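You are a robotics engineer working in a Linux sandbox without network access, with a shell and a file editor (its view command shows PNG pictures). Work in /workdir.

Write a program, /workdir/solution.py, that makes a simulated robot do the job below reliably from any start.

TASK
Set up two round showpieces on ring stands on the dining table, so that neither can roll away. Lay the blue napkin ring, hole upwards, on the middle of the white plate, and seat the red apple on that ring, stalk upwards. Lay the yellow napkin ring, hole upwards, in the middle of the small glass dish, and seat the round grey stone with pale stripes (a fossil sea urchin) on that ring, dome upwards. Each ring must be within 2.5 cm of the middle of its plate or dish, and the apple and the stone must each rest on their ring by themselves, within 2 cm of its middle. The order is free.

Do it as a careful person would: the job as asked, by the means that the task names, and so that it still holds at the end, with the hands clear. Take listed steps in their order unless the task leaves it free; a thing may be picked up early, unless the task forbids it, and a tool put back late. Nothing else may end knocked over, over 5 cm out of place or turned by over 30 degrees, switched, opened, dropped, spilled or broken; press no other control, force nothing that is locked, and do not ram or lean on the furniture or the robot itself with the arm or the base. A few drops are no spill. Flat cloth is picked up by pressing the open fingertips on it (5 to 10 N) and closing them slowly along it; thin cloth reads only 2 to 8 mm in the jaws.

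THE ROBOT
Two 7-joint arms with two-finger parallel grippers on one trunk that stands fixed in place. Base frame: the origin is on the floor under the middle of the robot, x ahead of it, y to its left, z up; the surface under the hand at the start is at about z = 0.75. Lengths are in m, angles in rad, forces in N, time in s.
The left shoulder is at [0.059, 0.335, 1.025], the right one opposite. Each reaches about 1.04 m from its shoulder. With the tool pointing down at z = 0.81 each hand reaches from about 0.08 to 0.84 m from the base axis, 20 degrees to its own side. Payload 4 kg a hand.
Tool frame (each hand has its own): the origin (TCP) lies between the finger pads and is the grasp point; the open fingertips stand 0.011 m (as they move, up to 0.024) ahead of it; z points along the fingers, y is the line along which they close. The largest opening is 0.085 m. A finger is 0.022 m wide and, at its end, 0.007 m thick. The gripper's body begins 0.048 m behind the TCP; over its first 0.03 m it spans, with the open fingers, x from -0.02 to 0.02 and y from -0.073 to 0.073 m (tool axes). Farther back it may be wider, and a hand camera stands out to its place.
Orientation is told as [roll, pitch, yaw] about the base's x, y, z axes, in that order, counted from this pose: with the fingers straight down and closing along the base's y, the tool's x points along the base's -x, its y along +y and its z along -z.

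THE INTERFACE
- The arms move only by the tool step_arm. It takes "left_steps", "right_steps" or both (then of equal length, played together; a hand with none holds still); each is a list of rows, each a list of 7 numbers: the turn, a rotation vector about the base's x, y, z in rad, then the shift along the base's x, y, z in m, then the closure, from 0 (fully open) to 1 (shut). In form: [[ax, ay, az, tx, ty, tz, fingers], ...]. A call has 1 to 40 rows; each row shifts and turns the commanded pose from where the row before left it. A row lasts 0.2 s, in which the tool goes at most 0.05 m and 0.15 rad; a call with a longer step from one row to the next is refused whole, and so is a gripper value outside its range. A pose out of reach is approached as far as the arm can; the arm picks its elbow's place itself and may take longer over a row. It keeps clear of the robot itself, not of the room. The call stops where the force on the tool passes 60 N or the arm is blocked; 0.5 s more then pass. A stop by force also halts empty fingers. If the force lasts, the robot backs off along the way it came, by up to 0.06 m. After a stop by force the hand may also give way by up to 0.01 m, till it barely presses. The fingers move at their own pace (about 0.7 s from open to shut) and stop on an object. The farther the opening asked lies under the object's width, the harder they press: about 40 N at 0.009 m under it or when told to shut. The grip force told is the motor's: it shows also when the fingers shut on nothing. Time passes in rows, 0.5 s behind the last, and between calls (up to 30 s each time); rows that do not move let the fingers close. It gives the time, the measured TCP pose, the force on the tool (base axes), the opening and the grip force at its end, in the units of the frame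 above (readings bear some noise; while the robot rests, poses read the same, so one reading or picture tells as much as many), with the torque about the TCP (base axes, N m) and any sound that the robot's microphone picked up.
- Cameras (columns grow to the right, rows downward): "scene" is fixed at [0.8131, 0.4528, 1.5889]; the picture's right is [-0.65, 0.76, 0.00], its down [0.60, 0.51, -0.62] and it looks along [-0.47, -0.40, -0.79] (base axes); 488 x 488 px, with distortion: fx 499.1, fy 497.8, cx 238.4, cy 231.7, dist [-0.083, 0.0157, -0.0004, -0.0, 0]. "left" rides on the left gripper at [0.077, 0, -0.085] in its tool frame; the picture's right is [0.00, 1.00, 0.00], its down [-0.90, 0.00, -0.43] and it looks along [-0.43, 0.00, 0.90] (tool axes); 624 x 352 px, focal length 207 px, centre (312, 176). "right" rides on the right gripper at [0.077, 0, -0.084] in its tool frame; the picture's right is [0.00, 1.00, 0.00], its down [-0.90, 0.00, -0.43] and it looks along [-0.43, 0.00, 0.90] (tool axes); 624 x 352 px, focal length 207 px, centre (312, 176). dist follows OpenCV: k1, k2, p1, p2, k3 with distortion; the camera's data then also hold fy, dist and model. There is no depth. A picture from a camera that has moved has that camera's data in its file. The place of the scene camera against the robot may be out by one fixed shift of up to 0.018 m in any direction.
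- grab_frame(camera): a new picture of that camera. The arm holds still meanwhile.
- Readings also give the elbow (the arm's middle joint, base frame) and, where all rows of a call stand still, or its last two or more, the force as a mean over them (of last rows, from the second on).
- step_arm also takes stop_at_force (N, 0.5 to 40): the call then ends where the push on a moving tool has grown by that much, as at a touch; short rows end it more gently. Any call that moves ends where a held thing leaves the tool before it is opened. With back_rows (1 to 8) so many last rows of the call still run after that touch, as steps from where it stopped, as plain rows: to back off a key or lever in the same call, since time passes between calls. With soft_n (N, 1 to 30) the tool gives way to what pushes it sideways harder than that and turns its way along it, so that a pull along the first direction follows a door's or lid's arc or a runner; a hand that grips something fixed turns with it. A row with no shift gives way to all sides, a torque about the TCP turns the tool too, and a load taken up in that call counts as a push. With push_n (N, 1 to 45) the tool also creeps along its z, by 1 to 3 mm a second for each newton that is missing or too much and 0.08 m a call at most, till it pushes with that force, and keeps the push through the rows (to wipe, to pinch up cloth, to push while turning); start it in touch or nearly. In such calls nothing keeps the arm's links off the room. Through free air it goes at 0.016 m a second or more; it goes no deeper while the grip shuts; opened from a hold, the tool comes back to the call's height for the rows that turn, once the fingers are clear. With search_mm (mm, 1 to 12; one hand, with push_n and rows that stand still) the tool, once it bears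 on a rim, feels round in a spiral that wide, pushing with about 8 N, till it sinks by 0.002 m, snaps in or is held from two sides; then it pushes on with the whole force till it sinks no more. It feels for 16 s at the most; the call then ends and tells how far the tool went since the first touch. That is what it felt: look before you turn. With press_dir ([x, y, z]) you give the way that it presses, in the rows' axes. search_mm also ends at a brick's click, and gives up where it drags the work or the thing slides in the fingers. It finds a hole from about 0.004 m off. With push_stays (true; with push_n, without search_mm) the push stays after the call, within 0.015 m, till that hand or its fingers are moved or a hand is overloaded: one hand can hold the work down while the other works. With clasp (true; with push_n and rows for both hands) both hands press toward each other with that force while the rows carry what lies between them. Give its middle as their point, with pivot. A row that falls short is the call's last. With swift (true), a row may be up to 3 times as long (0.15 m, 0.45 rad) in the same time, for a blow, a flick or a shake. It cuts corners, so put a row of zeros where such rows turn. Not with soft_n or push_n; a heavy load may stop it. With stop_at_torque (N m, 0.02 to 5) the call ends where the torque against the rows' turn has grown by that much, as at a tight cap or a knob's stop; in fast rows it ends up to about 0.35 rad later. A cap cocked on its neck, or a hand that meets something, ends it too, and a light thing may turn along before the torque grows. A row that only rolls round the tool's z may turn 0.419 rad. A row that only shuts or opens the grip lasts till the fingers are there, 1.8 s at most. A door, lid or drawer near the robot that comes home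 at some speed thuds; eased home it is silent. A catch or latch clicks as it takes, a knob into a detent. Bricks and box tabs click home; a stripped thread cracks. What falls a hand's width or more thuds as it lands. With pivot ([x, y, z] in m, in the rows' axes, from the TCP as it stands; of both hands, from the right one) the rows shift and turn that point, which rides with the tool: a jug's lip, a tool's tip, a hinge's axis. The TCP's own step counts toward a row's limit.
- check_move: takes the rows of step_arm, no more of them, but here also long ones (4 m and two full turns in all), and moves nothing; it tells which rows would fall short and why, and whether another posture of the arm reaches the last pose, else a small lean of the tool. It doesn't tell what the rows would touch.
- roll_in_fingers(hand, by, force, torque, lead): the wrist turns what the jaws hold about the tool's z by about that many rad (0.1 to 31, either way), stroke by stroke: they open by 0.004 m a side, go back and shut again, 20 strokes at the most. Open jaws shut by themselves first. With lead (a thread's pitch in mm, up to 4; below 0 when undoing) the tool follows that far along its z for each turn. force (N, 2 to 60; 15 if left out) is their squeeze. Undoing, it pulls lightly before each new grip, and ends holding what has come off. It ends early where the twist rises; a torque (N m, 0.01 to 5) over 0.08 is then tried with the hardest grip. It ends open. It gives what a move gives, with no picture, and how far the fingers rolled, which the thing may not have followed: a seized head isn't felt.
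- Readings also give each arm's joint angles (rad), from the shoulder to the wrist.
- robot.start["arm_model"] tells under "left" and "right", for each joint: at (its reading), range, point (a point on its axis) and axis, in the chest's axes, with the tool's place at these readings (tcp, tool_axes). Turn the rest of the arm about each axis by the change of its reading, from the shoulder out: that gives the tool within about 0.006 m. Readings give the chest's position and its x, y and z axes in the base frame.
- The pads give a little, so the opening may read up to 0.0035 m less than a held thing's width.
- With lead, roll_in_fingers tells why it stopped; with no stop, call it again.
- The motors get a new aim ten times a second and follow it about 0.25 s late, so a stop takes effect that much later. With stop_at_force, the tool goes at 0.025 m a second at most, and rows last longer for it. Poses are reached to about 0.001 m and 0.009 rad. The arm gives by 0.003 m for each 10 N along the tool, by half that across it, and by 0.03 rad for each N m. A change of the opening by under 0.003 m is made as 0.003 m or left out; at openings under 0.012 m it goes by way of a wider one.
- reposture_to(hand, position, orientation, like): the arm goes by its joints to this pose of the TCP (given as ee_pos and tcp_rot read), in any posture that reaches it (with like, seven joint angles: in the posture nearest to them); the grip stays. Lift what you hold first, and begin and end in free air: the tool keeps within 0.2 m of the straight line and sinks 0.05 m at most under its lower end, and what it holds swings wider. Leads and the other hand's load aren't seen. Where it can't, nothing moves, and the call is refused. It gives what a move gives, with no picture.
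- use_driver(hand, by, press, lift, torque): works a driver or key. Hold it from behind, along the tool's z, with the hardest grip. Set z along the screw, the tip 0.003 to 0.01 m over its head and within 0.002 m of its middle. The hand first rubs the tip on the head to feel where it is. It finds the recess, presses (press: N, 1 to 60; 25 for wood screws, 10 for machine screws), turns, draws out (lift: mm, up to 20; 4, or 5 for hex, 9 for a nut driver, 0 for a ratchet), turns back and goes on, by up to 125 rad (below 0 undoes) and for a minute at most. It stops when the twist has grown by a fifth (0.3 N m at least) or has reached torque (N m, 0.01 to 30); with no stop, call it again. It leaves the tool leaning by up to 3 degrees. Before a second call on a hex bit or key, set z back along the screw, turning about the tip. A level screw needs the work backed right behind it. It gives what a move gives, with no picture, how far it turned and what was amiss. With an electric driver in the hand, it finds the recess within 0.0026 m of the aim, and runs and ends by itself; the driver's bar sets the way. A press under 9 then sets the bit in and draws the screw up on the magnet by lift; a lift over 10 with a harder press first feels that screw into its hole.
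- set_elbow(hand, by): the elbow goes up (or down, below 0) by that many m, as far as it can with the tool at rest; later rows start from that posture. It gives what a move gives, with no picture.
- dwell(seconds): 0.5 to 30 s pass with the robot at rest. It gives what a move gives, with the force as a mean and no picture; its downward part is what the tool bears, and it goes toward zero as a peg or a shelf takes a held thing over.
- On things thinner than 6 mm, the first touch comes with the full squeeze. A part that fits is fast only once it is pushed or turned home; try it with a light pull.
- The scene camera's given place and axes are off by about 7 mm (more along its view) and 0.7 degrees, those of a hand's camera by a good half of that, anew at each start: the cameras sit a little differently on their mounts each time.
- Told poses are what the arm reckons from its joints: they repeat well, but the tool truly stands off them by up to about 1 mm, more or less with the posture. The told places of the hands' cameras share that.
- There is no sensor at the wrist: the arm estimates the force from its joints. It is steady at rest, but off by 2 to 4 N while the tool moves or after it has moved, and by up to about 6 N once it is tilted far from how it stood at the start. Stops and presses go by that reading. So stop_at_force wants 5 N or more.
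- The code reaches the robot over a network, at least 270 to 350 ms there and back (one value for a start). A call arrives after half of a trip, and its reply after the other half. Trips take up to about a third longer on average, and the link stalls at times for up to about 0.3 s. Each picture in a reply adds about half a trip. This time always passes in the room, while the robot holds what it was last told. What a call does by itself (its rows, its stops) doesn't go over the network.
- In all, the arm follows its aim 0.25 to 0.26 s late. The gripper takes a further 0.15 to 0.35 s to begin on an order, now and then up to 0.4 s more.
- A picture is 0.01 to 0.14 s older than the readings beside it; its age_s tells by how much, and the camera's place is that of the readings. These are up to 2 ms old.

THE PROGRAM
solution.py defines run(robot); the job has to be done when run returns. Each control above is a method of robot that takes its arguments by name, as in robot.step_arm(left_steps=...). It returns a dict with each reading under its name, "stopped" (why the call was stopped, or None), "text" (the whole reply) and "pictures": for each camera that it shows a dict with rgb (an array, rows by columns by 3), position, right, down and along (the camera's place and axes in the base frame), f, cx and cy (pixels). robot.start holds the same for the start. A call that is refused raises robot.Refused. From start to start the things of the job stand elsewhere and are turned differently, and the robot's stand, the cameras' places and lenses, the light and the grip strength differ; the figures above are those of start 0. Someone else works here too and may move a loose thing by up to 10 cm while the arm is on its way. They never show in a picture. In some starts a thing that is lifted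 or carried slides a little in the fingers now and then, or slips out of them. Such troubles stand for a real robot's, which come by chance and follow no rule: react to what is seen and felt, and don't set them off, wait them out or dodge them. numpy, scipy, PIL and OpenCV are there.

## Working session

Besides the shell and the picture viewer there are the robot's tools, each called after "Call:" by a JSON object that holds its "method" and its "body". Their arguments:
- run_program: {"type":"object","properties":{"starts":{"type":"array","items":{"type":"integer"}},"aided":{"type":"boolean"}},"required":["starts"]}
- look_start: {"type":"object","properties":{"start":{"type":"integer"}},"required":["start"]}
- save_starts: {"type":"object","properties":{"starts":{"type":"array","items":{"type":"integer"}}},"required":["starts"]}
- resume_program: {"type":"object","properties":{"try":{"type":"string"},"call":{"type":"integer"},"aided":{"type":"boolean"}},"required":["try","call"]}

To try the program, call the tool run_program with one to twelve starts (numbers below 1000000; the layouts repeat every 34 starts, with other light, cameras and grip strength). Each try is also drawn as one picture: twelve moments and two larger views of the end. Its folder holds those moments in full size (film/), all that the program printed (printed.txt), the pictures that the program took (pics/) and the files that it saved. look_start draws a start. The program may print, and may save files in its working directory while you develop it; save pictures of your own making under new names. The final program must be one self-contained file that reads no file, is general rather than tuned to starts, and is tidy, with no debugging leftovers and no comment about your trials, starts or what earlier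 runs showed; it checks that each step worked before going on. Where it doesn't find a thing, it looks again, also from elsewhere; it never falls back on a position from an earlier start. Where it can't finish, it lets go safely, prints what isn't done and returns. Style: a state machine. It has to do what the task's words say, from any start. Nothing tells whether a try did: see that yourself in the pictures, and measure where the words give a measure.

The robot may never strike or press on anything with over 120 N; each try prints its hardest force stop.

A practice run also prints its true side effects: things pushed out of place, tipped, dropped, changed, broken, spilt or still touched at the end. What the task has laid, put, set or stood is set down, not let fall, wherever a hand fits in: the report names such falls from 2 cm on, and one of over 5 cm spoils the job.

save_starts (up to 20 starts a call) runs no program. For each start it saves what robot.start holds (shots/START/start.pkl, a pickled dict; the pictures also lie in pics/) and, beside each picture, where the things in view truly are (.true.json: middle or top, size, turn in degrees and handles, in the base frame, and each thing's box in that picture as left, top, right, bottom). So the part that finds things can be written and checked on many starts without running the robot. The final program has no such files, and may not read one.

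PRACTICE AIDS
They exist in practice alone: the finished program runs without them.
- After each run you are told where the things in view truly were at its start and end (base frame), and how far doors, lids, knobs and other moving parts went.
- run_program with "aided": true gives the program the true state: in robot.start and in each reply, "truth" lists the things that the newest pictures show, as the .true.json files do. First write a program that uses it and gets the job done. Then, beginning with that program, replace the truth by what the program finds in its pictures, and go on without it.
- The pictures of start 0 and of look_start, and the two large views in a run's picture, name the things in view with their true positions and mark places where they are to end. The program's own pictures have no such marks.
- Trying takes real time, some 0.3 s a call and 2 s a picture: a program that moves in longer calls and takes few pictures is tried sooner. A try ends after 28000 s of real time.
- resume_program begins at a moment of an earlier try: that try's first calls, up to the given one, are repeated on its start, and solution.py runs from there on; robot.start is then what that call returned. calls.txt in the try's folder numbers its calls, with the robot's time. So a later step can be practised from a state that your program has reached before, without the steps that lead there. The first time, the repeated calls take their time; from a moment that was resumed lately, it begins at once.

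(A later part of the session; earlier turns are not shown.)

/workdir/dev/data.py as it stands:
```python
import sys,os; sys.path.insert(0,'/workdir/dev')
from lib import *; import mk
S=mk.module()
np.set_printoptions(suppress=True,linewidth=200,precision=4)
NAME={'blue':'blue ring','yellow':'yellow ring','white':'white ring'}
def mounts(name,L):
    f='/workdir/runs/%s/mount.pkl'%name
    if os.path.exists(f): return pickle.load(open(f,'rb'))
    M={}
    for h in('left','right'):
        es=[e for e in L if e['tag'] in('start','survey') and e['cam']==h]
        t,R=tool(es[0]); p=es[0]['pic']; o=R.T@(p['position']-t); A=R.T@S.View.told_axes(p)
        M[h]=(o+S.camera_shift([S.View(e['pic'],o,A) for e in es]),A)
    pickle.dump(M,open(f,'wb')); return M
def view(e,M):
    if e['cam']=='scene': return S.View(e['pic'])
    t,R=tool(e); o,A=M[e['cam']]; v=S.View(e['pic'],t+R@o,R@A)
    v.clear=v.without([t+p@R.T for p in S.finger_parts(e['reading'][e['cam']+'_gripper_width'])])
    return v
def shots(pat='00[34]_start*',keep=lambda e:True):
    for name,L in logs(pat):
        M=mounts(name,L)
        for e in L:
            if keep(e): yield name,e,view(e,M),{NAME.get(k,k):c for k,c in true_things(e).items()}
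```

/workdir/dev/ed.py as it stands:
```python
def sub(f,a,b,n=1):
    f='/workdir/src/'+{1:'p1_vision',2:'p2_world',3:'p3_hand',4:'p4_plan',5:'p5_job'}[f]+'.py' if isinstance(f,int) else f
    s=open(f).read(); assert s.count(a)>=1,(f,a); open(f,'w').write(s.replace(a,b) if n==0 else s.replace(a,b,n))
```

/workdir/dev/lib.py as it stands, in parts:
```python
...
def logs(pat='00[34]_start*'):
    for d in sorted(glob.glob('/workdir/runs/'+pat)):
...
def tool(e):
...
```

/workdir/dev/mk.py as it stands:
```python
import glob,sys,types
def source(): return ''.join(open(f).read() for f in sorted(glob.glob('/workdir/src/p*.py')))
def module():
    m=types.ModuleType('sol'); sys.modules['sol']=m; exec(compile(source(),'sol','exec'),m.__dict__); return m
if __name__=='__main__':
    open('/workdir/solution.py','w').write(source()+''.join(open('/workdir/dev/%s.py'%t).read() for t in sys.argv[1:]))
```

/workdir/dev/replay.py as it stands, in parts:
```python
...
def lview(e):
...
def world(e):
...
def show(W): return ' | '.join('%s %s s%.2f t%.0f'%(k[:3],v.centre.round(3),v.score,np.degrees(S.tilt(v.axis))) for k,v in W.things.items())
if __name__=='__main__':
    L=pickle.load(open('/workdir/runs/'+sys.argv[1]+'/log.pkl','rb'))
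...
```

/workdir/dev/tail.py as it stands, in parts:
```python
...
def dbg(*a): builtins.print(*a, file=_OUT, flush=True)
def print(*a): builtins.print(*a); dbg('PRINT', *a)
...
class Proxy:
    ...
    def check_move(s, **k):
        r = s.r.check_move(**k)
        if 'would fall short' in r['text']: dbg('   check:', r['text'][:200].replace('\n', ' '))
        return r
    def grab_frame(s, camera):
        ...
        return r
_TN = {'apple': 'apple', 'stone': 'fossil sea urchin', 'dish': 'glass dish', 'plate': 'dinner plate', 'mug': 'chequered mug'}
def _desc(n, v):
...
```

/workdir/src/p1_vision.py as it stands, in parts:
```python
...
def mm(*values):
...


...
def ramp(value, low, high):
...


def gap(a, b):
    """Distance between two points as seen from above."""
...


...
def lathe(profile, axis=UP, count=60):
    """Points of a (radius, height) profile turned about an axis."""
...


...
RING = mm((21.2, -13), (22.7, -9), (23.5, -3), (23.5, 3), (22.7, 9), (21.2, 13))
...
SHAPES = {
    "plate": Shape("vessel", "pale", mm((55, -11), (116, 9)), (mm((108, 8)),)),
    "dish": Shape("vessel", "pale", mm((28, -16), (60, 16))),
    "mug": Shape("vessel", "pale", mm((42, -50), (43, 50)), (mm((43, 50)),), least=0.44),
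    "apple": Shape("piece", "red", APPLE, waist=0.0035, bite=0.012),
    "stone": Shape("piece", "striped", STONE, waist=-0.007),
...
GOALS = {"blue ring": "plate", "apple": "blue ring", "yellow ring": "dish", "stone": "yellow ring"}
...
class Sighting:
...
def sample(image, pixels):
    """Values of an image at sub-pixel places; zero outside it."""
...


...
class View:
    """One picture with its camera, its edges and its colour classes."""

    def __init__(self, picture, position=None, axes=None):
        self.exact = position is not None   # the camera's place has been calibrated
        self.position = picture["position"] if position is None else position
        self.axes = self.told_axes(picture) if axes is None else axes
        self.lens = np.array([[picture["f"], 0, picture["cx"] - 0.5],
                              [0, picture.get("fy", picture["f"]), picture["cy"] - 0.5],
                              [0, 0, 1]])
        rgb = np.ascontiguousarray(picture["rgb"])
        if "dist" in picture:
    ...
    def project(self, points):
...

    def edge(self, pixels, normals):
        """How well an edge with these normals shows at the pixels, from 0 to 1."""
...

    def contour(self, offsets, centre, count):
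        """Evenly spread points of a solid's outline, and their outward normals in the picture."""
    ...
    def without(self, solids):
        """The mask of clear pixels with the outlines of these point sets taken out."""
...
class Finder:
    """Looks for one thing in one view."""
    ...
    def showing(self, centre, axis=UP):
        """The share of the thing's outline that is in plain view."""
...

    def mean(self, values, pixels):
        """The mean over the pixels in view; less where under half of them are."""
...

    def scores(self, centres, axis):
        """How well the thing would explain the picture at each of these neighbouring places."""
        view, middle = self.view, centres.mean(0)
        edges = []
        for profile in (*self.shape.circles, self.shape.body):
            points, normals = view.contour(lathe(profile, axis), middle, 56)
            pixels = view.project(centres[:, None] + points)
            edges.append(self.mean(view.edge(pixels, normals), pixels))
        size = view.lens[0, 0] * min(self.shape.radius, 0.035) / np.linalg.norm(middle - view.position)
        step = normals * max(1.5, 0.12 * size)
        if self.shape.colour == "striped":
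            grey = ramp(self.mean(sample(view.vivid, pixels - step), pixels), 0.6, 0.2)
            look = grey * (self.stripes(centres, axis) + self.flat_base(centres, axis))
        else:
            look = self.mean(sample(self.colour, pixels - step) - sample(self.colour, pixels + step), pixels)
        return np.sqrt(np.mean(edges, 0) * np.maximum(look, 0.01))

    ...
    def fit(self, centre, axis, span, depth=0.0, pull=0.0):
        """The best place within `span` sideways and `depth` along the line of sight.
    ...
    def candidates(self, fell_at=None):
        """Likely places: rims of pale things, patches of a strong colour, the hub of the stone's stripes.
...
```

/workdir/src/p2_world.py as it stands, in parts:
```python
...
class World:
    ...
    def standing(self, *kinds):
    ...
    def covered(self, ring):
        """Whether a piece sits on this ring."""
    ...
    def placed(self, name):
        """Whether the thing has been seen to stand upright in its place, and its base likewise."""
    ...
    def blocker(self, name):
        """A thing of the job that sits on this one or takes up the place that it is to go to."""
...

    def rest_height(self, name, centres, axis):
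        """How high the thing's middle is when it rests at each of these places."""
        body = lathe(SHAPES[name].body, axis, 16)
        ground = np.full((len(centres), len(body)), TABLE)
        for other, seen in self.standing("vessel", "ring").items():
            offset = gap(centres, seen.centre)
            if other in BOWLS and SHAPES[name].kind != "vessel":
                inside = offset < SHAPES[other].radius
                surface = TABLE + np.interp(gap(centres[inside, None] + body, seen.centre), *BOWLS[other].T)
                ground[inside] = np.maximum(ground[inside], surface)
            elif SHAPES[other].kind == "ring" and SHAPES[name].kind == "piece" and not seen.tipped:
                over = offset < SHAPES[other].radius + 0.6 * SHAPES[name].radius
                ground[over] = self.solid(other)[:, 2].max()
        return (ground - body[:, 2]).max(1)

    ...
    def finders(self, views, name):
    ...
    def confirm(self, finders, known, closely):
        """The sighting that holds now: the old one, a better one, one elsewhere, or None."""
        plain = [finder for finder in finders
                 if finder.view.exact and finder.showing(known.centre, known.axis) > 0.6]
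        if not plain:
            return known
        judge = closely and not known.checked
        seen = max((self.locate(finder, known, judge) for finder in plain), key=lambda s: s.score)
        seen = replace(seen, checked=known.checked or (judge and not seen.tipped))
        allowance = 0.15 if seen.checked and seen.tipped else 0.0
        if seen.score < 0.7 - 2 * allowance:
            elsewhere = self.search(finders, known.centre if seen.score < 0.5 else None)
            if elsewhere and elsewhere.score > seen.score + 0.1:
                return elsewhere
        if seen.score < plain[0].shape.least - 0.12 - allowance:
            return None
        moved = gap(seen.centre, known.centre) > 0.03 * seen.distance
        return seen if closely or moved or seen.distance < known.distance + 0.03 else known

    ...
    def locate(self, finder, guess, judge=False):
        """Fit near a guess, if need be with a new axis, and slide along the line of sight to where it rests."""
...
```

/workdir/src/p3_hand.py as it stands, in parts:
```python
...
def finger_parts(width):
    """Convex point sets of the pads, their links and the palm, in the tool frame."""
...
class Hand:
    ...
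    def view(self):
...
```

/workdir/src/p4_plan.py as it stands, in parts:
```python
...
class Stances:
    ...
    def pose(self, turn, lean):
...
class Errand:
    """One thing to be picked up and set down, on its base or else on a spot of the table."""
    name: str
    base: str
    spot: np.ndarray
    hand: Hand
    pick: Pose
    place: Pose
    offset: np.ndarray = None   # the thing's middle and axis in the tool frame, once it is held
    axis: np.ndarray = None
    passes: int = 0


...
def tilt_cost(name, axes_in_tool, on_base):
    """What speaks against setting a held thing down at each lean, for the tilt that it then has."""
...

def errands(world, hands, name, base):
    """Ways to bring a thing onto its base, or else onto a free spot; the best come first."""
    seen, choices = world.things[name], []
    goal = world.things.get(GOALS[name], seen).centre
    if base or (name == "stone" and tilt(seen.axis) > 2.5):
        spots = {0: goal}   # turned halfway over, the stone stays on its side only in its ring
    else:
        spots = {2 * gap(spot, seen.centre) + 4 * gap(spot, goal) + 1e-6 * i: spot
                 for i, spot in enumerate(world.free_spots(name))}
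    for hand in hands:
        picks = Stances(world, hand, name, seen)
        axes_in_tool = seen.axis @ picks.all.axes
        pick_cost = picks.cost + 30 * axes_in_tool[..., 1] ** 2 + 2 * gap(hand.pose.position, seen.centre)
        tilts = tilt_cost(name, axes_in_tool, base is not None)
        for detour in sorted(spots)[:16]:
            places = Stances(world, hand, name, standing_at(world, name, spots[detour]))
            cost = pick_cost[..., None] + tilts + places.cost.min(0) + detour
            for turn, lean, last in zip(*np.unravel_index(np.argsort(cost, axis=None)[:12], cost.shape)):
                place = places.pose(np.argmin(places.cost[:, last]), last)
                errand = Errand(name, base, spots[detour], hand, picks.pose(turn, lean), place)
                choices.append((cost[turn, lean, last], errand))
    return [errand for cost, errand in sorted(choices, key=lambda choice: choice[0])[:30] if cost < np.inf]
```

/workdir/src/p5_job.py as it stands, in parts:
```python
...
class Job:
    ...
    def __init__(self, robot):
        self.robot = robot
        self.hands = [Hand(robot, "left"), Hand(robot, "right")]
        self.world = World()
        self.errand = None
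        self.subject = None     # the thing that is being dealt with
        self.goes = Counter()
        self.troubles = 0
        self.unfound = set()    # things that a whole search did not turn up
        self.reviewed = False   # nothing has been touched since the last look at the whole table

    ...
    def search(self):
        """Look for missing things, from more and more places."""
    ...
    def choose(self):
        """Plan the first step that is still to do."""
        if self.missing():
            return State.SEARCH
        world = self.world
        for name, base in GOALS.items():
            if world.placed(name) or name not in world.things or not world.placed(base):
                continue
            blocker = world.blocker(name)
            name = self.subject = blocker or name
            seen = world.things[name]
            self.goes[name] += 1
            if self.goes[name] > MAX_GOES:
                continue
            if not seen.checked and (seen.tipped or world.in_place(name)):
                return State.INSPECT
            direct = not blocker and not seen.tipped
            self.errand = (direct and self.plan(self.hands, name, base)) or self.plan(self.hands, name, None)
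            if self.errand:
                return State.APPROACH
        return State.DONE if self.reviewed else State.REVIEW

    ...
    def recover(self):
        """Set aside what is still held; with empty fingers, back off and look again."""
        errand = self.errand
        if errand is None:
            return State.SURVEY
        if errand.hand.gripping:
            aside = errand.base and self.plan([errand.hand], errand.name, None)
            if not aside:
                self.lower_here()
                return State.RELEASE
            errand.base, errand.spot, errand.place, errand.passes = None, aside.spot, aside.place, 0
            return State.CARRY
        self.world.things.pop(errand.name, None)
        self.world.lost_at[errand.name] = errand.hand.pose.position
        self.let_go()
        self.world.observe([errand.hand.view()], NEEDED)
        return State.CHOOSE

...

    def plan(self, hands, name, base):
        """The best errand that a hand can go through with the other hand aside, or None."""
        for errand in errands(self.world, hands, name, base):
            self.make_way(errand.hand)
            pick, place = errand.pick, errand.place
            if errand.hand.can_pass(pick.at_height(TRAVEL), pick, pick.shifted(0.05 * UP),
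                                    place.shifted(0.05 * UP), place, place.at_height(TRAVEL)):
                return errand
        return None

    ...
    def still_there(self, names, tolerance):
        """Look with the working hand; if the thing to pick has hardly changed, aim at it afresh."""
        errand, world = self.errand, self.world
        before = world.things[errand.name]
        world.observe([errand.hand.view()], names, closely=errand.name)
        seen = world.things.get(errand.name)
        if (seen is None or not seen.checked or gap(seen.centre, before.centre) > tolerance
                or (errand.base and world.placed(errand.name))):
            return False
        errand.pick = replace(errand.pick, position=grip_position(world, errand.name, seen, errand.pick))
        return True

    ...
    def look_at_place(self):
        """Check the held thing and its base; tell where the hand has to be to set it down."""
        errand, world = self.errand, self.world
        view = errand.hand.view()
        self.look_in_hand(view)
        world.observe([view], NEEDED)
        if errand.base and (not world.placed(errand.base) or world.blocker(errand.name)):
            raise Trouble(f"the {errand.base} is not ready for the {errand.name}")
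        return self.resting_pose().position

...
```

View /workdir/dev/m1.png

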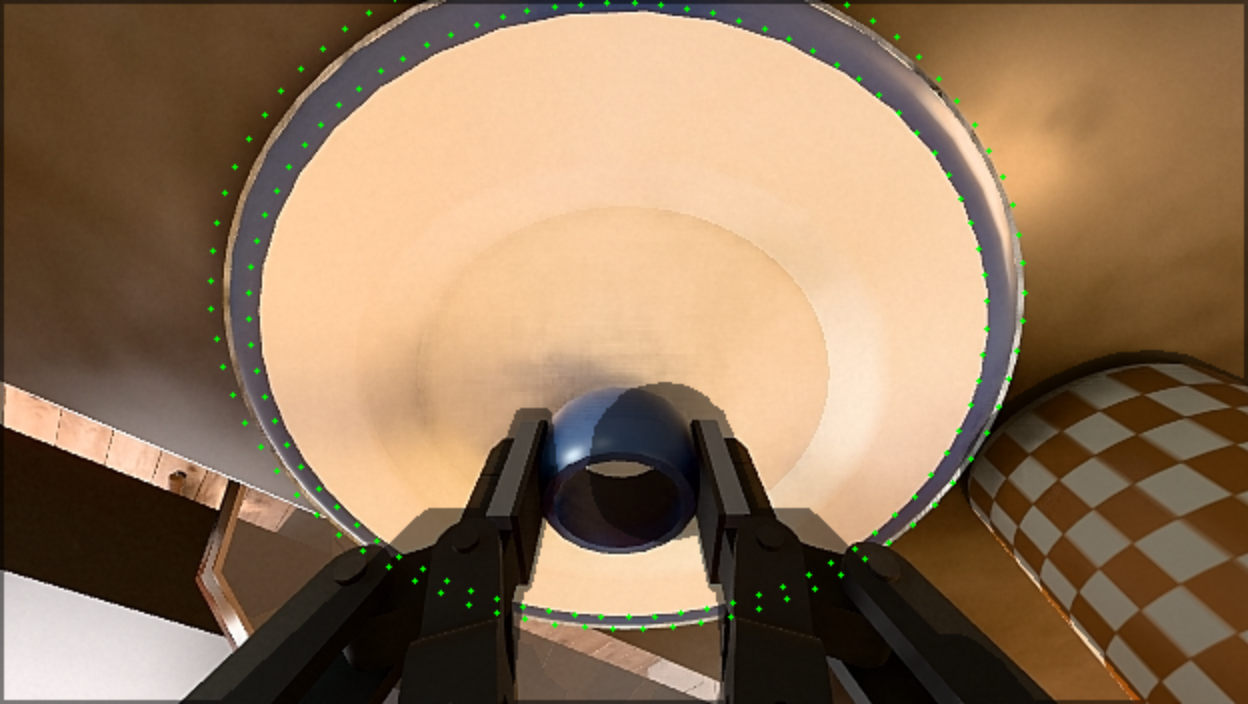

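```bash
cd /workdir && grep -c 'dish:GONE' runs/01[123]_*/out.txt | grep -v ':0'; grep -B3 'dish:GONE' runs/011_*/out.txt runs/013_*/out.txt | grep -v '^--' | cut -c1-150 | head -20; cat > dev/t_vprof.py <<'EOF'
from replay import *
TN={'plate':'dinner plate','dish':'glass dish'}
for name in TN:
    FR=[]
    for run,L in logs('01[13]_start*'):
        for e in L[3::2]:
            if e['cam']=='scene' or name not in e['things']: continue
            t=[t for t in e['truth'] if t['name']==TN[name]]
            if not t: continue
            c=np.array(t[0]['centre']); d=np.linalg.norm(e['pic']['position']-c)
            if d>0.27: continue
            v=lview(e); W=world(e); F=W.finders([v],name)[0]
            if F.showing(c)>0.5: FR.append((F,F.fit(c,S.UP,0.002).centre))
    FR=FR[::max(1,len(FR)//60)]
    rs=np.arange(98,120,1.0) if name=='plate' else np.arange(54,64,0.5); zs=np.arange(2,14,1.0) if name=='plate' else np.arange(11,20,1.0)
    T=np.zeros((len(zs),len(rs)))
    for F,c in FR:
        for i,z in enumerate(zs):
            for j,r in enumerate(rs):
                p,n=F.view.contour(S.lathe(S.mm((r,z))),c,56); px=F.view.project(c+p)[None]; T[i,j]+=F.mean(F.view.edge(px,n),px)[0]
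    print(name,len(FR)); print('    ',' '.join('%4.1f'%r if r<100 else '%4.0f'%r for r in rs))
    for z,row in zip(zs,T/len(FR)): print('%4.0f'%z,' '.join('%4.0f'%(100*x) for x in row))
EOF
python3 dev/t_vprof.py
```

```text
runs/012_start10/out.txt:25
plate 86
     98.0 99.0  100  101  102  103  104  105  106  107  108  109  110  111  112  113  114  115  116  117  118  119
   2    2    2    2    2    2    3    3    4    8   19   33   47   55   53   46   41   42   45   49   57   61   59
   3    2    2    2    2    2    3    3    5   11   24   40   53   59   53   42   38   41   45   53   61   64   58
   4    2    2    2    2    2    3    3    6   15   30   47   60   61   48   37   36   42   48   58   65   64   55
   5    2    2    2    3    3    3    4    9   20   37   55   65   58   41   33   36   45   52   63   68   63   49
   6    2    2    2    3    3    3    6   13   27   46   63   66   51   34   31   40   49   58   67   68   59   42
   7    2    2    3    3    3    4    8   18   35   55   68   62   41   29   33   45   54   63   69   67   51   33
   8    2    3    3    3    4    6   12   25   45   62   68   53   33   28   39   50   58   67   70   62   41   26
   9    2    3    3    4    5    9   18   33   53   66   63   43   29   32   45   55   62   69   69   52   31   20
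  10    3    3    4    5    7   13   25   42   58   65   55   36   29   38   50   58   65   71   62   40   24   17
  11    3    3    4    6   11   19   32   48   61   61   47   33   33   44   54   60   68   68   51   32   20   15
  12    3    4    6    9   15   25   38   52   60   55   42   33   38   48   57   63   68   61   42   25   17   14
  13    4    5    8   13   20   30   43   54   58   51   39   36   42   51   59   65   64   52   34   21   15   13
dish 110
     54.0 54.5 55.0 55.5 56.0 56.5 57.0 57.5 58.0 58.5 59.0 59.5 60.0 60.5 61.0 61.5 62.0 62.5 63.0 63.5
  11    5    5    5    6    7    8   11   15   20   28   37   46   53   58   58   55   51   45   38   32
  12    5    5    5    6    7    8   11   15   22   30   41   51   59   63   62   57   50   42   35   28
  13    5    5    5    6    6    8   11   16   24   33   45   57   65   68   65   58   48   39   30   23
  14    5    5    5    6    6    8   12   18   27   38   52   64   71   71   66   55   44   34   25   18
  15    5    5    5    6    7    9   13   20   32   45   59   70   74   72   64   51   38   28   20   14
  16    5    5    5    6    8   11   16   25   38   52   64   72   74   70   59   45   32   22   15   11
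  17    5    5    6    7    9   14   21   32   46   58   66   72   72   65   53   39   27   18   12    9
  18    5    6    7    9   13   19   28   39   51   60   66   69   66   58   47   33   23   15   11    8
  19    6    7    9   13   18   25   34   44   53   60   64   64   60   52   41   29   20   14   10    7
```

```bash
cd /workdir && grep -B1 -A3 'dish:GONE' runs/012_start10/out.txt | cut -c1-130 | head -8; cat > dev/t_vsc.py <<'EOF'
from replay import *
import types
src=mk.source()
def variant(*subs):
    s=src
    for a,b in subs: assert a in s,a; s=s.replace(a,b)
    m=types.ModuleType('v'); sys.modules['v']=m; exec(compile(s,'v','exec'),m.__dict__); return m
if __name__=='__main__':
  Ms=[variant(),variant(('min(self.shape.radius, 0.035)','self.shape.radius'))]
  TN={'plate':'dinner plate','dish':'glass dish','mug':'chequered mug'}; R={k:[] for k in TN}
  for run,L in logs('01[13]_start*'):
    for i,e in list(enumerate(L))[3::2]:
        if e['cam']=='scene': continue
        v=lview(e); W=world(e)
        for name in TN:
            if name not in W.things: continue
            k=W.things[name]; F=W.finders([v],name)[0]
            if F.showing(k.centre)>0.6: R[name].append([W.locate(M.Finder(v,name,F.clear),k).score for M in Ms]+[np.linalg.norm(k.centre-v.position),run,i])
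  for k,r in R.items():
    a=np.array([x[:2] for x in r]); print(k,len(a),np.percentile(a,[0,2,10,50],axis=0).T.round(2).tolist(),[(round(float(x[1]),2),round(float(x[2]),2),*x[3:]) for x in sorted(r,key=lambda x:x[1])[:4]])
EOF
python3 dev/t_vsc.py
```

```text
   547.9 l n10 [0.4172 0.2175 0.8947] err [ 0.1 -1.5 -0.3] F [0.9, 0.8, -0.5] w 0.0851 0.0 
  #127 obs 0.4s dish:GONE | apple:[0.419 0.218 0.784] s0.83 t175 e[ 0 -1  2]/176
   550.3 l n3 [0.4164 0.217  0.8591] err [-0.2  0.5 10.6] F [1.7, -0.3, -0.4] w 0.0851 0.0 
   551.3 l n1 [0.4165 0.2169 0.8592] err [-0.1  0.4 10.7] F [2.0, -0.2, -0.5] w 0.0851 0.1 
PRINT APPROACH: the left hand did not get through
--
   591.6 l n10 [0.4161 0.2187 0.8942] err [-0.8 -0.4 -0.8] F [1.1, -0.7, 0.4] w 0.0851 0.0 
  #136 obs 0.4s dish:GONE | apple:[0.419 0.218 0.784] s0.83 t175 e[ 0 -1  2]/176
plate 108 [[0.38, 0.45, 0.57, 0.72], [0.54, 0.63, 0.75, 0.8]] [(0.54, 0.14, '013_start8', 55), (0.59, 0.5, '011_start9', 11), (0.62, 0.18, '013_start8', 73), (0.64, 0.15, '013_start10', 31)]
dish 161 [[0.67, 0.71, 0.76, 0.84], [0.66, 0.71, 0.75, 0.83]] [(0.66, 0.27, '011_start12', 31), (0.67, 0.29, '013_start13', 31), (0.69, 0.57, '013_start11', 87), (0.71, 0.58, '011_start0', 41)]
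mug 45 [[0.06, 0.22, 0.44, 0.55], [0.06, 0.21, 0.45, 0.58]] [(0.06, 0.26, '011_start3', 15), (0.23, 0.26, '013_start11', 29), (0.41, 0.43, '013_start13', 71), (0.45, 0.31, '013_start8', 119)]
```

```bash
cd /workdir && python3 - <<'EOF'
import sys; sys.path.insert(0,'/workdir/dev')
from ed import sub
sub(1,'min(self.shape.radius, 0.035)','self.shape.radius')
from replay import *
L=pickle.load(open('/workdir/runs/012_start10/log.pkl','rb')); e=L[127]; v=lview(e); W=world(e); F=W.finders([v],'dish')[0]; s=W.locate(F,W.things['dish']); print(s,F.showing(s.centre),W.things['dish'],e['reading']['left_tcp_rot'],e['reading']['left_joint angles'])
im=e['pic']['rgb'][...,::-1].copy(); im[F.clear<.5]//=2
p,_=v.contour(S.lathe(S.SHAPES['dish'].body),W.things['dish'].centre,80)
for q in v.project(W.things['dish'].centre+p): cv2.circle(im,tuple(int(a) for a in q),1,(0,255,0),-1)
cv2.imwrite('/workdir/dev/m1.png',cv2.resize(im,None,fx=1.3,fy=1.3))
EOF
```

```text
Sighting(centre=array([0.6399, 0.131 , 0.766 ]), axis=array([0., 0., 1.]), score=np.float64(0.33885584018407233), distance=np.float64(0.3467430603233188), checked=False) 1.0 Sighting(centre=array([0.6402, 0.1319, 0.766 ]), axis=array([0., 0., 1.]), score=np.float64(0.5244935378867359), distance=np.float64(0.2093136182940294), checked=False) [-0.012, 0.958, -2.618] [1.578, 0.653, 0.737, 2.421, 1.356, 0.548, -2.798]
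```

View /workdir/dev/m1.png

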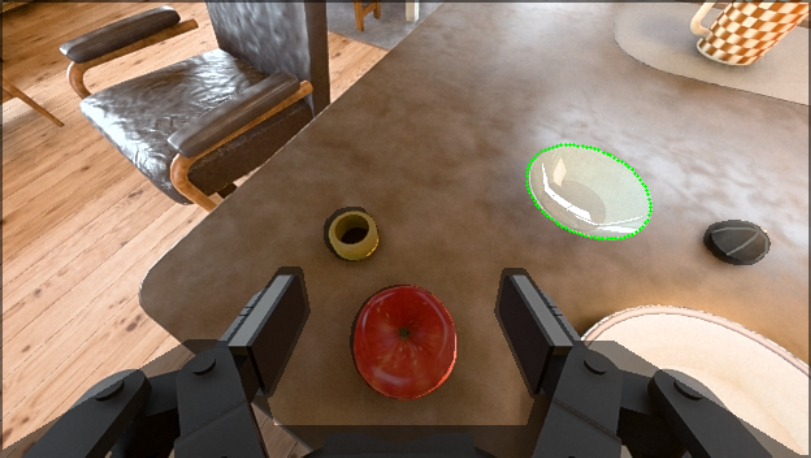

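```bash
cd /workdir && cat > dev/t_vsc2.py <<'EOF'
from t_vsc import *
CL=('sample(self.colour, pixels - step) - sample(self.colour, pixels + step)','np.clip(sample(self.colour, pixels - step) - sample(self.colour, pixels + step), -1, 1)')
Ms=[variant()]+[variant(CL,('ramp(b, 70, 130)','np.log(b + 20) / %s'%k)) for k in(0.3,0.5)]
def mview(M,e,mt):
    if e['cam']=='scene': return M.View(e['pic'])
    t,R=tool(e); o,A=mt[e['cam']]; v=M.View(e['pic'],t+R@o,R@A); v.clear=v.without([t+p@R.T for p in S.finger_parts(e['reading'][e['cam']+'_gripper_width'])]); return v
names=('plate','dish','mug','white ring'); T={k:[] for k in names}; Fa={k:[] for k in names}
for run,L in logs('01[123]_start*'):
    for i,e in list(enumerate(L))[6::(9 if len(L)<140 else 31)]:
        W=world(e); vs=[mview(M,e,e['mount']) for M in Ms]
        for name in names:
            if name not in W.things: continue
            k=W.things[name]; clear=W.finders([vs[0]],name)[0].clear; Fs=[M.Finder(v,name,clear) for M,v in zip(Ms,vs)]
            if Fs[0].showing(k.centre)>0.6 and e['cam']!='scene': T[name].append([W.locate(F,k).score for F in Fs])
            riv=[(s.centre,0.75*(S.SHAPES[name].radius+S.SHAPES[o].radius)) for o,s in W.standing(S.SHAPES[name].kind).items()]
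            cs=[c for c in Fs[0].candidates() if all(S.gap(c,r)>d+0.01 for r,d in riv) and Fs[0].showing(c)>0.5]
            if cs: Fa[name].append([max(W.locate(F,S.Sighting(c,S.UP)).score for c in cs) for F in Fs])
for k in names: print(k,len(T[k]),'true 0/3/10/50',np.percentile(T[k],[0,3,10,50],axis=0).T.round(2).tolist(),'\n     false 50/90/97/100',np.percentile(Fa[k],[50,90,97,100],axis=0).T.round(2).tolist())
L=pickle.load(open('/workdir/runs/012_start10/log.pkl','rb')); e=L[127]; W=world(e)
print([W.locate(M.Finder(v,'dish',v.clear),W.things['dish']).score for M in Ms for v in [mview(M,e,e['mount'])]])
EOF
time python3 dev/t_vsc2.py
```

```text
plate 40 true 0/3/10/50 [[0.69, 0.69, 0.75, 0.79], [0.74, 0.75, 0.78, 0.85], [0.73, 0.74, 0.77, 0.84]] 
     false 50/90/97/100 [[0.16, 0.3, 0.35, 0.45], [0.23, 0.35, 0.44, 0.56], [0.22, 0.34, 0.43, 0.55]]
dish 48 true 0/3/10/50 [[0.12, 0.5, 0.71, 0.82], [0.36, 0.65, 0.77, 0.85], [0.28, 0.6, 0.77, 0.85]] 
     false 50/90/97/100 [[0.21, 0.34, 0.41, 0.48], [0.26, 0.4, 0.49, 0.5], [0.24, 0.38, 0.46, 0.49]]
mug 19 true 0/3/10/50 [[0.06, 0.28, 0.47, 0.58], [0.07, 0.33, 0.55, 0.65], [0.06, 0.32, 0.55, 0.64]] 
     false 50/90/97/100 [[0.17, 0.26, 0.33, 0.37], [0.23, 0.33, 0.39, 0.46], [0.21, 0.3, 0.38, 0.45]]
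white ring 14 true 0/3/10/50 [[0.36, 0.44, 0.58, 0.81], [0.42, 0.5, 0.63, 0.87], [0.39, 0.48, 0.62, 0.87]] 
     false 50/90/97/100 [[0.25, 0.4, 0.51, 0.67], [0.33, 0.59, 0.63, 0.85], [0.31, 0.59, 0.62, 0.82]]
[np.float64(0.33885584018407233), np.float64(0.5641541036783357), np.float64(0.5078582248798341)]
real	1m13.595s
user	1m14.761s
sys	0m0.902s
```

```bash
cd /workdir && cat dev/t_h2.py; python3 dev/t_h2.py 2>&1 | tail -22 | cut -c1-150 > /tmp/h_old.txt; python3 - <<'EOF'
import sys; sys.path.insert(0,'/workdir/dev')
from ed import sub
sub(1,'ramp(b, 70, 130)','np.log(b + 20) / 0.4')
sub(1,'''            look = self.mean(sample(self.colour, pixels - step) - sample(self.colour, pixels + step), pixels)
''','''            contrast = sample(self.colour, pixels - step) - sample(self.colour, pixels + step)
            look = self.mean(np.clip(contrast, -1, 1), pixels)
''')
sub(1,'rise = pale - np.maximum(np.roll(pale, 4, 1), np.roll(pale, -4, 1))','rise = np.clip(pale - np.maximum(np.roll(pale, 4, 1), np.roll(pale, -4, 1)), -1, 1)')
sub(1,'("mug", "apple", "blue ring", "white ring", "stone", "yellow ring", "dish", "plate")','("mug", "apple", "stone", "blue ring", "yellow ring", "white ring", "dish", "plate")')
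sub(1,'least=0.44','least=0.46')
EOF
python3 dev/t_h2.py 2>&1 | tail -22 | cut -c1-150 > /tmp/h_new.txt; paste /tmp/h_old.txt /tmp/h_new.txt | cut -c1-200
```

```text
from replay import *
for name,L in logs('0[01][3481]_*'):
    if 'mount' in L[5]: V=[lview(L[i]) for i in (5,6,7)]
    else: M=mounts(name,L); V=[view(e,M) for e in L if e['tag']=='survey']
    W=S.World(); W.observe(V,S.SHAPES); W.find_handle(V)
    t=[t for e in L[:8] for t in e['truth'] if 'mug' in t['name']][0]; a=np.radians(t['yaw']); c=np.array(t['centre'])-0.0195*np.array([np.cos(a),np.sin(a),0])
    m=W.things.get('mug')
    sg=sum(S.Finder(v,'mug',v.clear).handle(m.centre) for v in V); b=np.argmax(sg)
    print(name,len(W.things),'%.2f'%m.score,(1000*(m.centre-c)).round(),np.degrees(np.arctan2(W.handle[:,1],W.handle[:,0])).round(),'%.2f'%sg.max(),'%.2f'%np.roll(sg,-b)[5:-4].max())
004_start4 8 0.60 [ 1. -2.  0.] [-73.] 0.76 0.14	004_start4 8 0.65 [ 1. -2.  0.] [-73.] 0.96 0.18
004_start5 8 0.61 [ 3. -1.  0.] [-73.] 1.04 0.24	004_start5 8 0.66 [ 3. -0.  0.] [-73.] 1.22 0.30
004_start6 8 0.58 [ 3. -2.  0.] [-73.] 0.80 0.23	004_start6 8 0.66 [ 4. -3.  0.] [-73.] 1.12 0.21
004_start7 8 0.58 [ 2. -1.  0.] [-73.] 1.10 0.14	004_start7 8 0.64 [ 2. -0.  0.] [-73.] 1.19 0.05
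004_start8 8 0.62 [1. 0. 0.] [-73.] 1.05 0.29	004_start8 8 0.71 [ 2. -0.  0.] [-73.] 1.19 0.56
004_start9 8 0.52 [ 3. -2.  0.] [-73.] 0.71 0.01	004_start9 8 0.57 [ 3. -1.  0.] [-73.] 0.78 0.19
008_start0 8 0.45 [ 2. -0.  0.] [-73.] 0.72 0.09	008_start0 8 0.51 [ 3. -1.  0.] [-73.] 0.81 0.06
008_start12 8 0.74 [4. 1. 0.] [-73.] 0.63 0.21	008_start12 8 0.77 [4. 1. 0.] [-73.] 0.83 0.31
011_start0 8 0.46 [3. 1. 0.] [-73.] 0.64 0.10	011_start0 8 0.52 [3. 0. 0.] [-73.] 0.86 0.06
011_start1 8 0.53 [2. 1. 0.] [-73.] 0.83 0.00	011_start1 8 0.53 [ 3. -3.  0.] [-73.] 0.98 0.02
011_start12 8 0.74 [4. 2. 0.] [-73.] 0.58 0.28	011_start12 8 0.77 [4. 2. 0.] [-73.] 0.82 0.32
011_start2 8 0.57 [3. 1. 0.] [-67.] 1.11 0.03	011_start2 8 0.63 [3. 1. 0.] [-73.] 1.17 0.21
011_start3 8 0.51 [ 4. -2.  0.] [-73.] 0.90 0.27	011_start3 8 0.60 [ 3. -3.  0.] [-73.] 1.19 0.29
011_start4 8 0.55 [2. 1. 0.] [-73.] 0.89 0.05	011_start4 8 0.59 [ 2. -1.  0.] [-73.] 0.95 0.17
011_start5 8 0.57 [ 3. -1.  0.] [-73.] 0.99 0.21	011_start5 8 0.63 [ 3. -1.  0.] [-73.] 1.10 0.28
011_start6 8 0.53 [ 4. -2.  0.] [-73.] 0.78 0.18	011_start6 8 0.60 [ 4. -3.  0.] [-73.] 1.15 0.29
011_start7 8 0.55 [2. 2. 0.] [-73.] 1.06 0.10	011_start7 8 0.60 [2. 1. 0.] [-73.] 1.03 0.03
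011_start9 8 0.50 [ 2. -2.  0.] [-73.] 0.56 0.06	011_start9 8 0.55 [ 3. -2.  0.] [-73.] 0.64 0.06
013_start10 8 0.56 [ 3. -2.  0.] [-73.] 1.16 0.45	013_start10 8 0.62 [ 3. -3.  0.] [-73.] 1.40 0.80
013_start11 8 0.50 [0. 0. 0.] [-73.] 0.51 0.02	013_start11 8 0.53 [1. 1. 0.] [-73.] 0.89 0.09
013_start13 8 0.61 [3. 1. 0.] [-73.] 0.79 0.00	013_start13 8 0.62 [3. 1. 0.] [-73.] 1.04 0.09
013_start8 8 0.53 [3. 0. 0.] [-73.] 1.05 0.19	013_start8 8 0.63 [4. 0. 0.] [-73.] 1.18 0.51
```

```bash
cd /workdir && python3 - <<'EOF'
import sys; sys.path.insert(0,'/workdir/dev')
from ed import sub
sub(2,'''        if not plain:
            return known
''','''        if not plain:   # its place is hidden, so only seeing it somewhere else tells anything
            elsewhere = self.search(finders, None) if finders[0].name in GOALS else None
            moved = elsewhere and elsewhere.score > 0.7 and gap(elsewhere.centre, known.centre) > 0.035
            return elsewhere if moved else known
''')
sub(2,'''    def rest_height(''','''    def props(self, name):
        """The upright rings that a tipped piece leans against."""
        seen, reach = self.things[name], SHAPES[name].radius + RING[:, 0].max() + 0.005
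        return [ring for ring, prop in self.standing("ring").items()
                if ring in GOALS and SHAPES[name].kind == "piece" and seen.tipped and not prop.tipped
                and gap(seen.centre, prop.centre) < reach and not self.covered(ring)]

    def rest_height(''')
sub(4,'''    place: Pose
''','''    place: Pose
    cost: float
''')
sub(4,'''def errands(world, hands, name, base):
    """Ways to bring a thing onto its base, or else onto a free spot; the best come first."""''','''def errands(world, hands, name, base, failed):
    """Ways to bring a thing onto its base, or else onto a free spot; picks like failed ones cost more."""''')
sub(4,'''        tilts = tilt_cost(''','''        for earlier in failed:
            if earlier.name == name and earlier.hand is hand:
                pick_cost += 2 * ramp(np.abs(picks.all.heading - earlier.pick.heading), 0.4, 0)
        tilts = tilt_cost(''')
sub(4,'''                errand = Errand(name, base, spots[detour], hand, picks.pose(turn, lean), place)
                choices.append((cost[turn, lean, last], errand))
    return [errand for cost, errand in sorted(choices, key=lambda choice: choice[0])[:30] if cost < np.inf]''','''                pick = picks.pose(turn, lean)
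                choices.append(Errand(name, base, spots[detour], hand, pick, place, cost[turn, lean, last]))
    return [errand for errand in choices if errand.cost < np.inf]''')
sub(5,'''            direct = not blocker and not seen.tipped
            self.errand = (direct and self.plan(self.hands, name, base)) or self.plan(self.hands, name, None)
''','''            direct = None if blocker or seen.tipped else self.plan(self.hands, [name], base)
            self.errand = direct or self.plan(self.hands, [name, *world.props(name)], None)
''')
sub(5,'self.plan([errand.hand], errand.name, None)','self.plan([errand.hand], [errand.name], None)')
sub(5,'''    def plan(self, hands, name, base):
        """The best errand that a hand can go through with the other hand aside, or None."""
        for errand in errands(self.world, hands, name, base):
''','''    def plan(self, hands, names, base):
        """The best errand with one of these things that one of these hands can go through, or None."""
        choices = [errand for name in names for errand in errands(self.world, hands, name, base, self.failed)]
        for errand in sorted(choices, key=lambda errand: errand.cost)[:40]:
''')
sub(5,'''        self.goes = Counter()
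''','''        self.goes = Counter()
        self.failed = []        # errands that ended with empty fingers
''')
sub(5,'''        self.world.things.pop(errand.name, None)
''','''        self.failed.append(errand)
        self.world.things.pop(errand.name, None)
''')
sub(5,'''        if (seen is None or not seen.checked or gap(seen.centre, before.centre) > tolerance
                or (errand.base and world.placed(errand.name))):
            return False
''','''        if seen is None or not seen.checked or gap(seen.centre, before.centre) > tolerance:
            return False
        if errand.base and (world.placed(errand.name) or not world.ready_for(errand.name)):
            return False
''')
sub(5,'if errand.base and (not world.placed(errand.base) or world.blocker(errand.name)):','if errand.base and not world.ready_for(errand.name):')
sub(2,'''    def props(''','''    def ready_for(self, name):
        return self.placed(GOALS[name]) and not self.blocker(name)

    def props(''')
sub('/workdir/dev/tail.py',"dbg('   check:', r['text'][:200].replace('\\n', ' '))","dbg('   check:', r['text'][:120].replace('\\n', ' '))")
EOF
grep -n "def recover" -A22 src/p5_job.py; python3 dev/mk.py tail hookdrop
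```

```text
182:    def recover(self):
183-        """Set aside what is still held; with empty fingers, back off and look again."""
184-        errand = self.errand
185-        if errand is None:
186-            return State.SURVEY
187-        if errand.hand.gripping:
188-            aside = errand.base and self.plan([errand.hand], [errand.name], None)
189-            if not aside:
190-                self.lower_here()
191-                return State.RELEASE
192-            errand.base, errand.spot, errand.place, errand.passes = None, aside.spot, aside.place, 0
193-            return State.CARRY
194-        self.failed.append(errand)
195-        self.world.things.pop(errand.name, None)
196-        self.world.lost_at[errand.name] = errand.hand.pose.position
197-        self.let_go()
198-        self.world.observe([errand.hand.view()], NEEDED)
199-        return State.CHOOSE
200-
201-    def review(self):
202-        """With both hands out of the way, check the whole table once more."""
203-        self.look_at_table()
204-        self.reviewed = True
```

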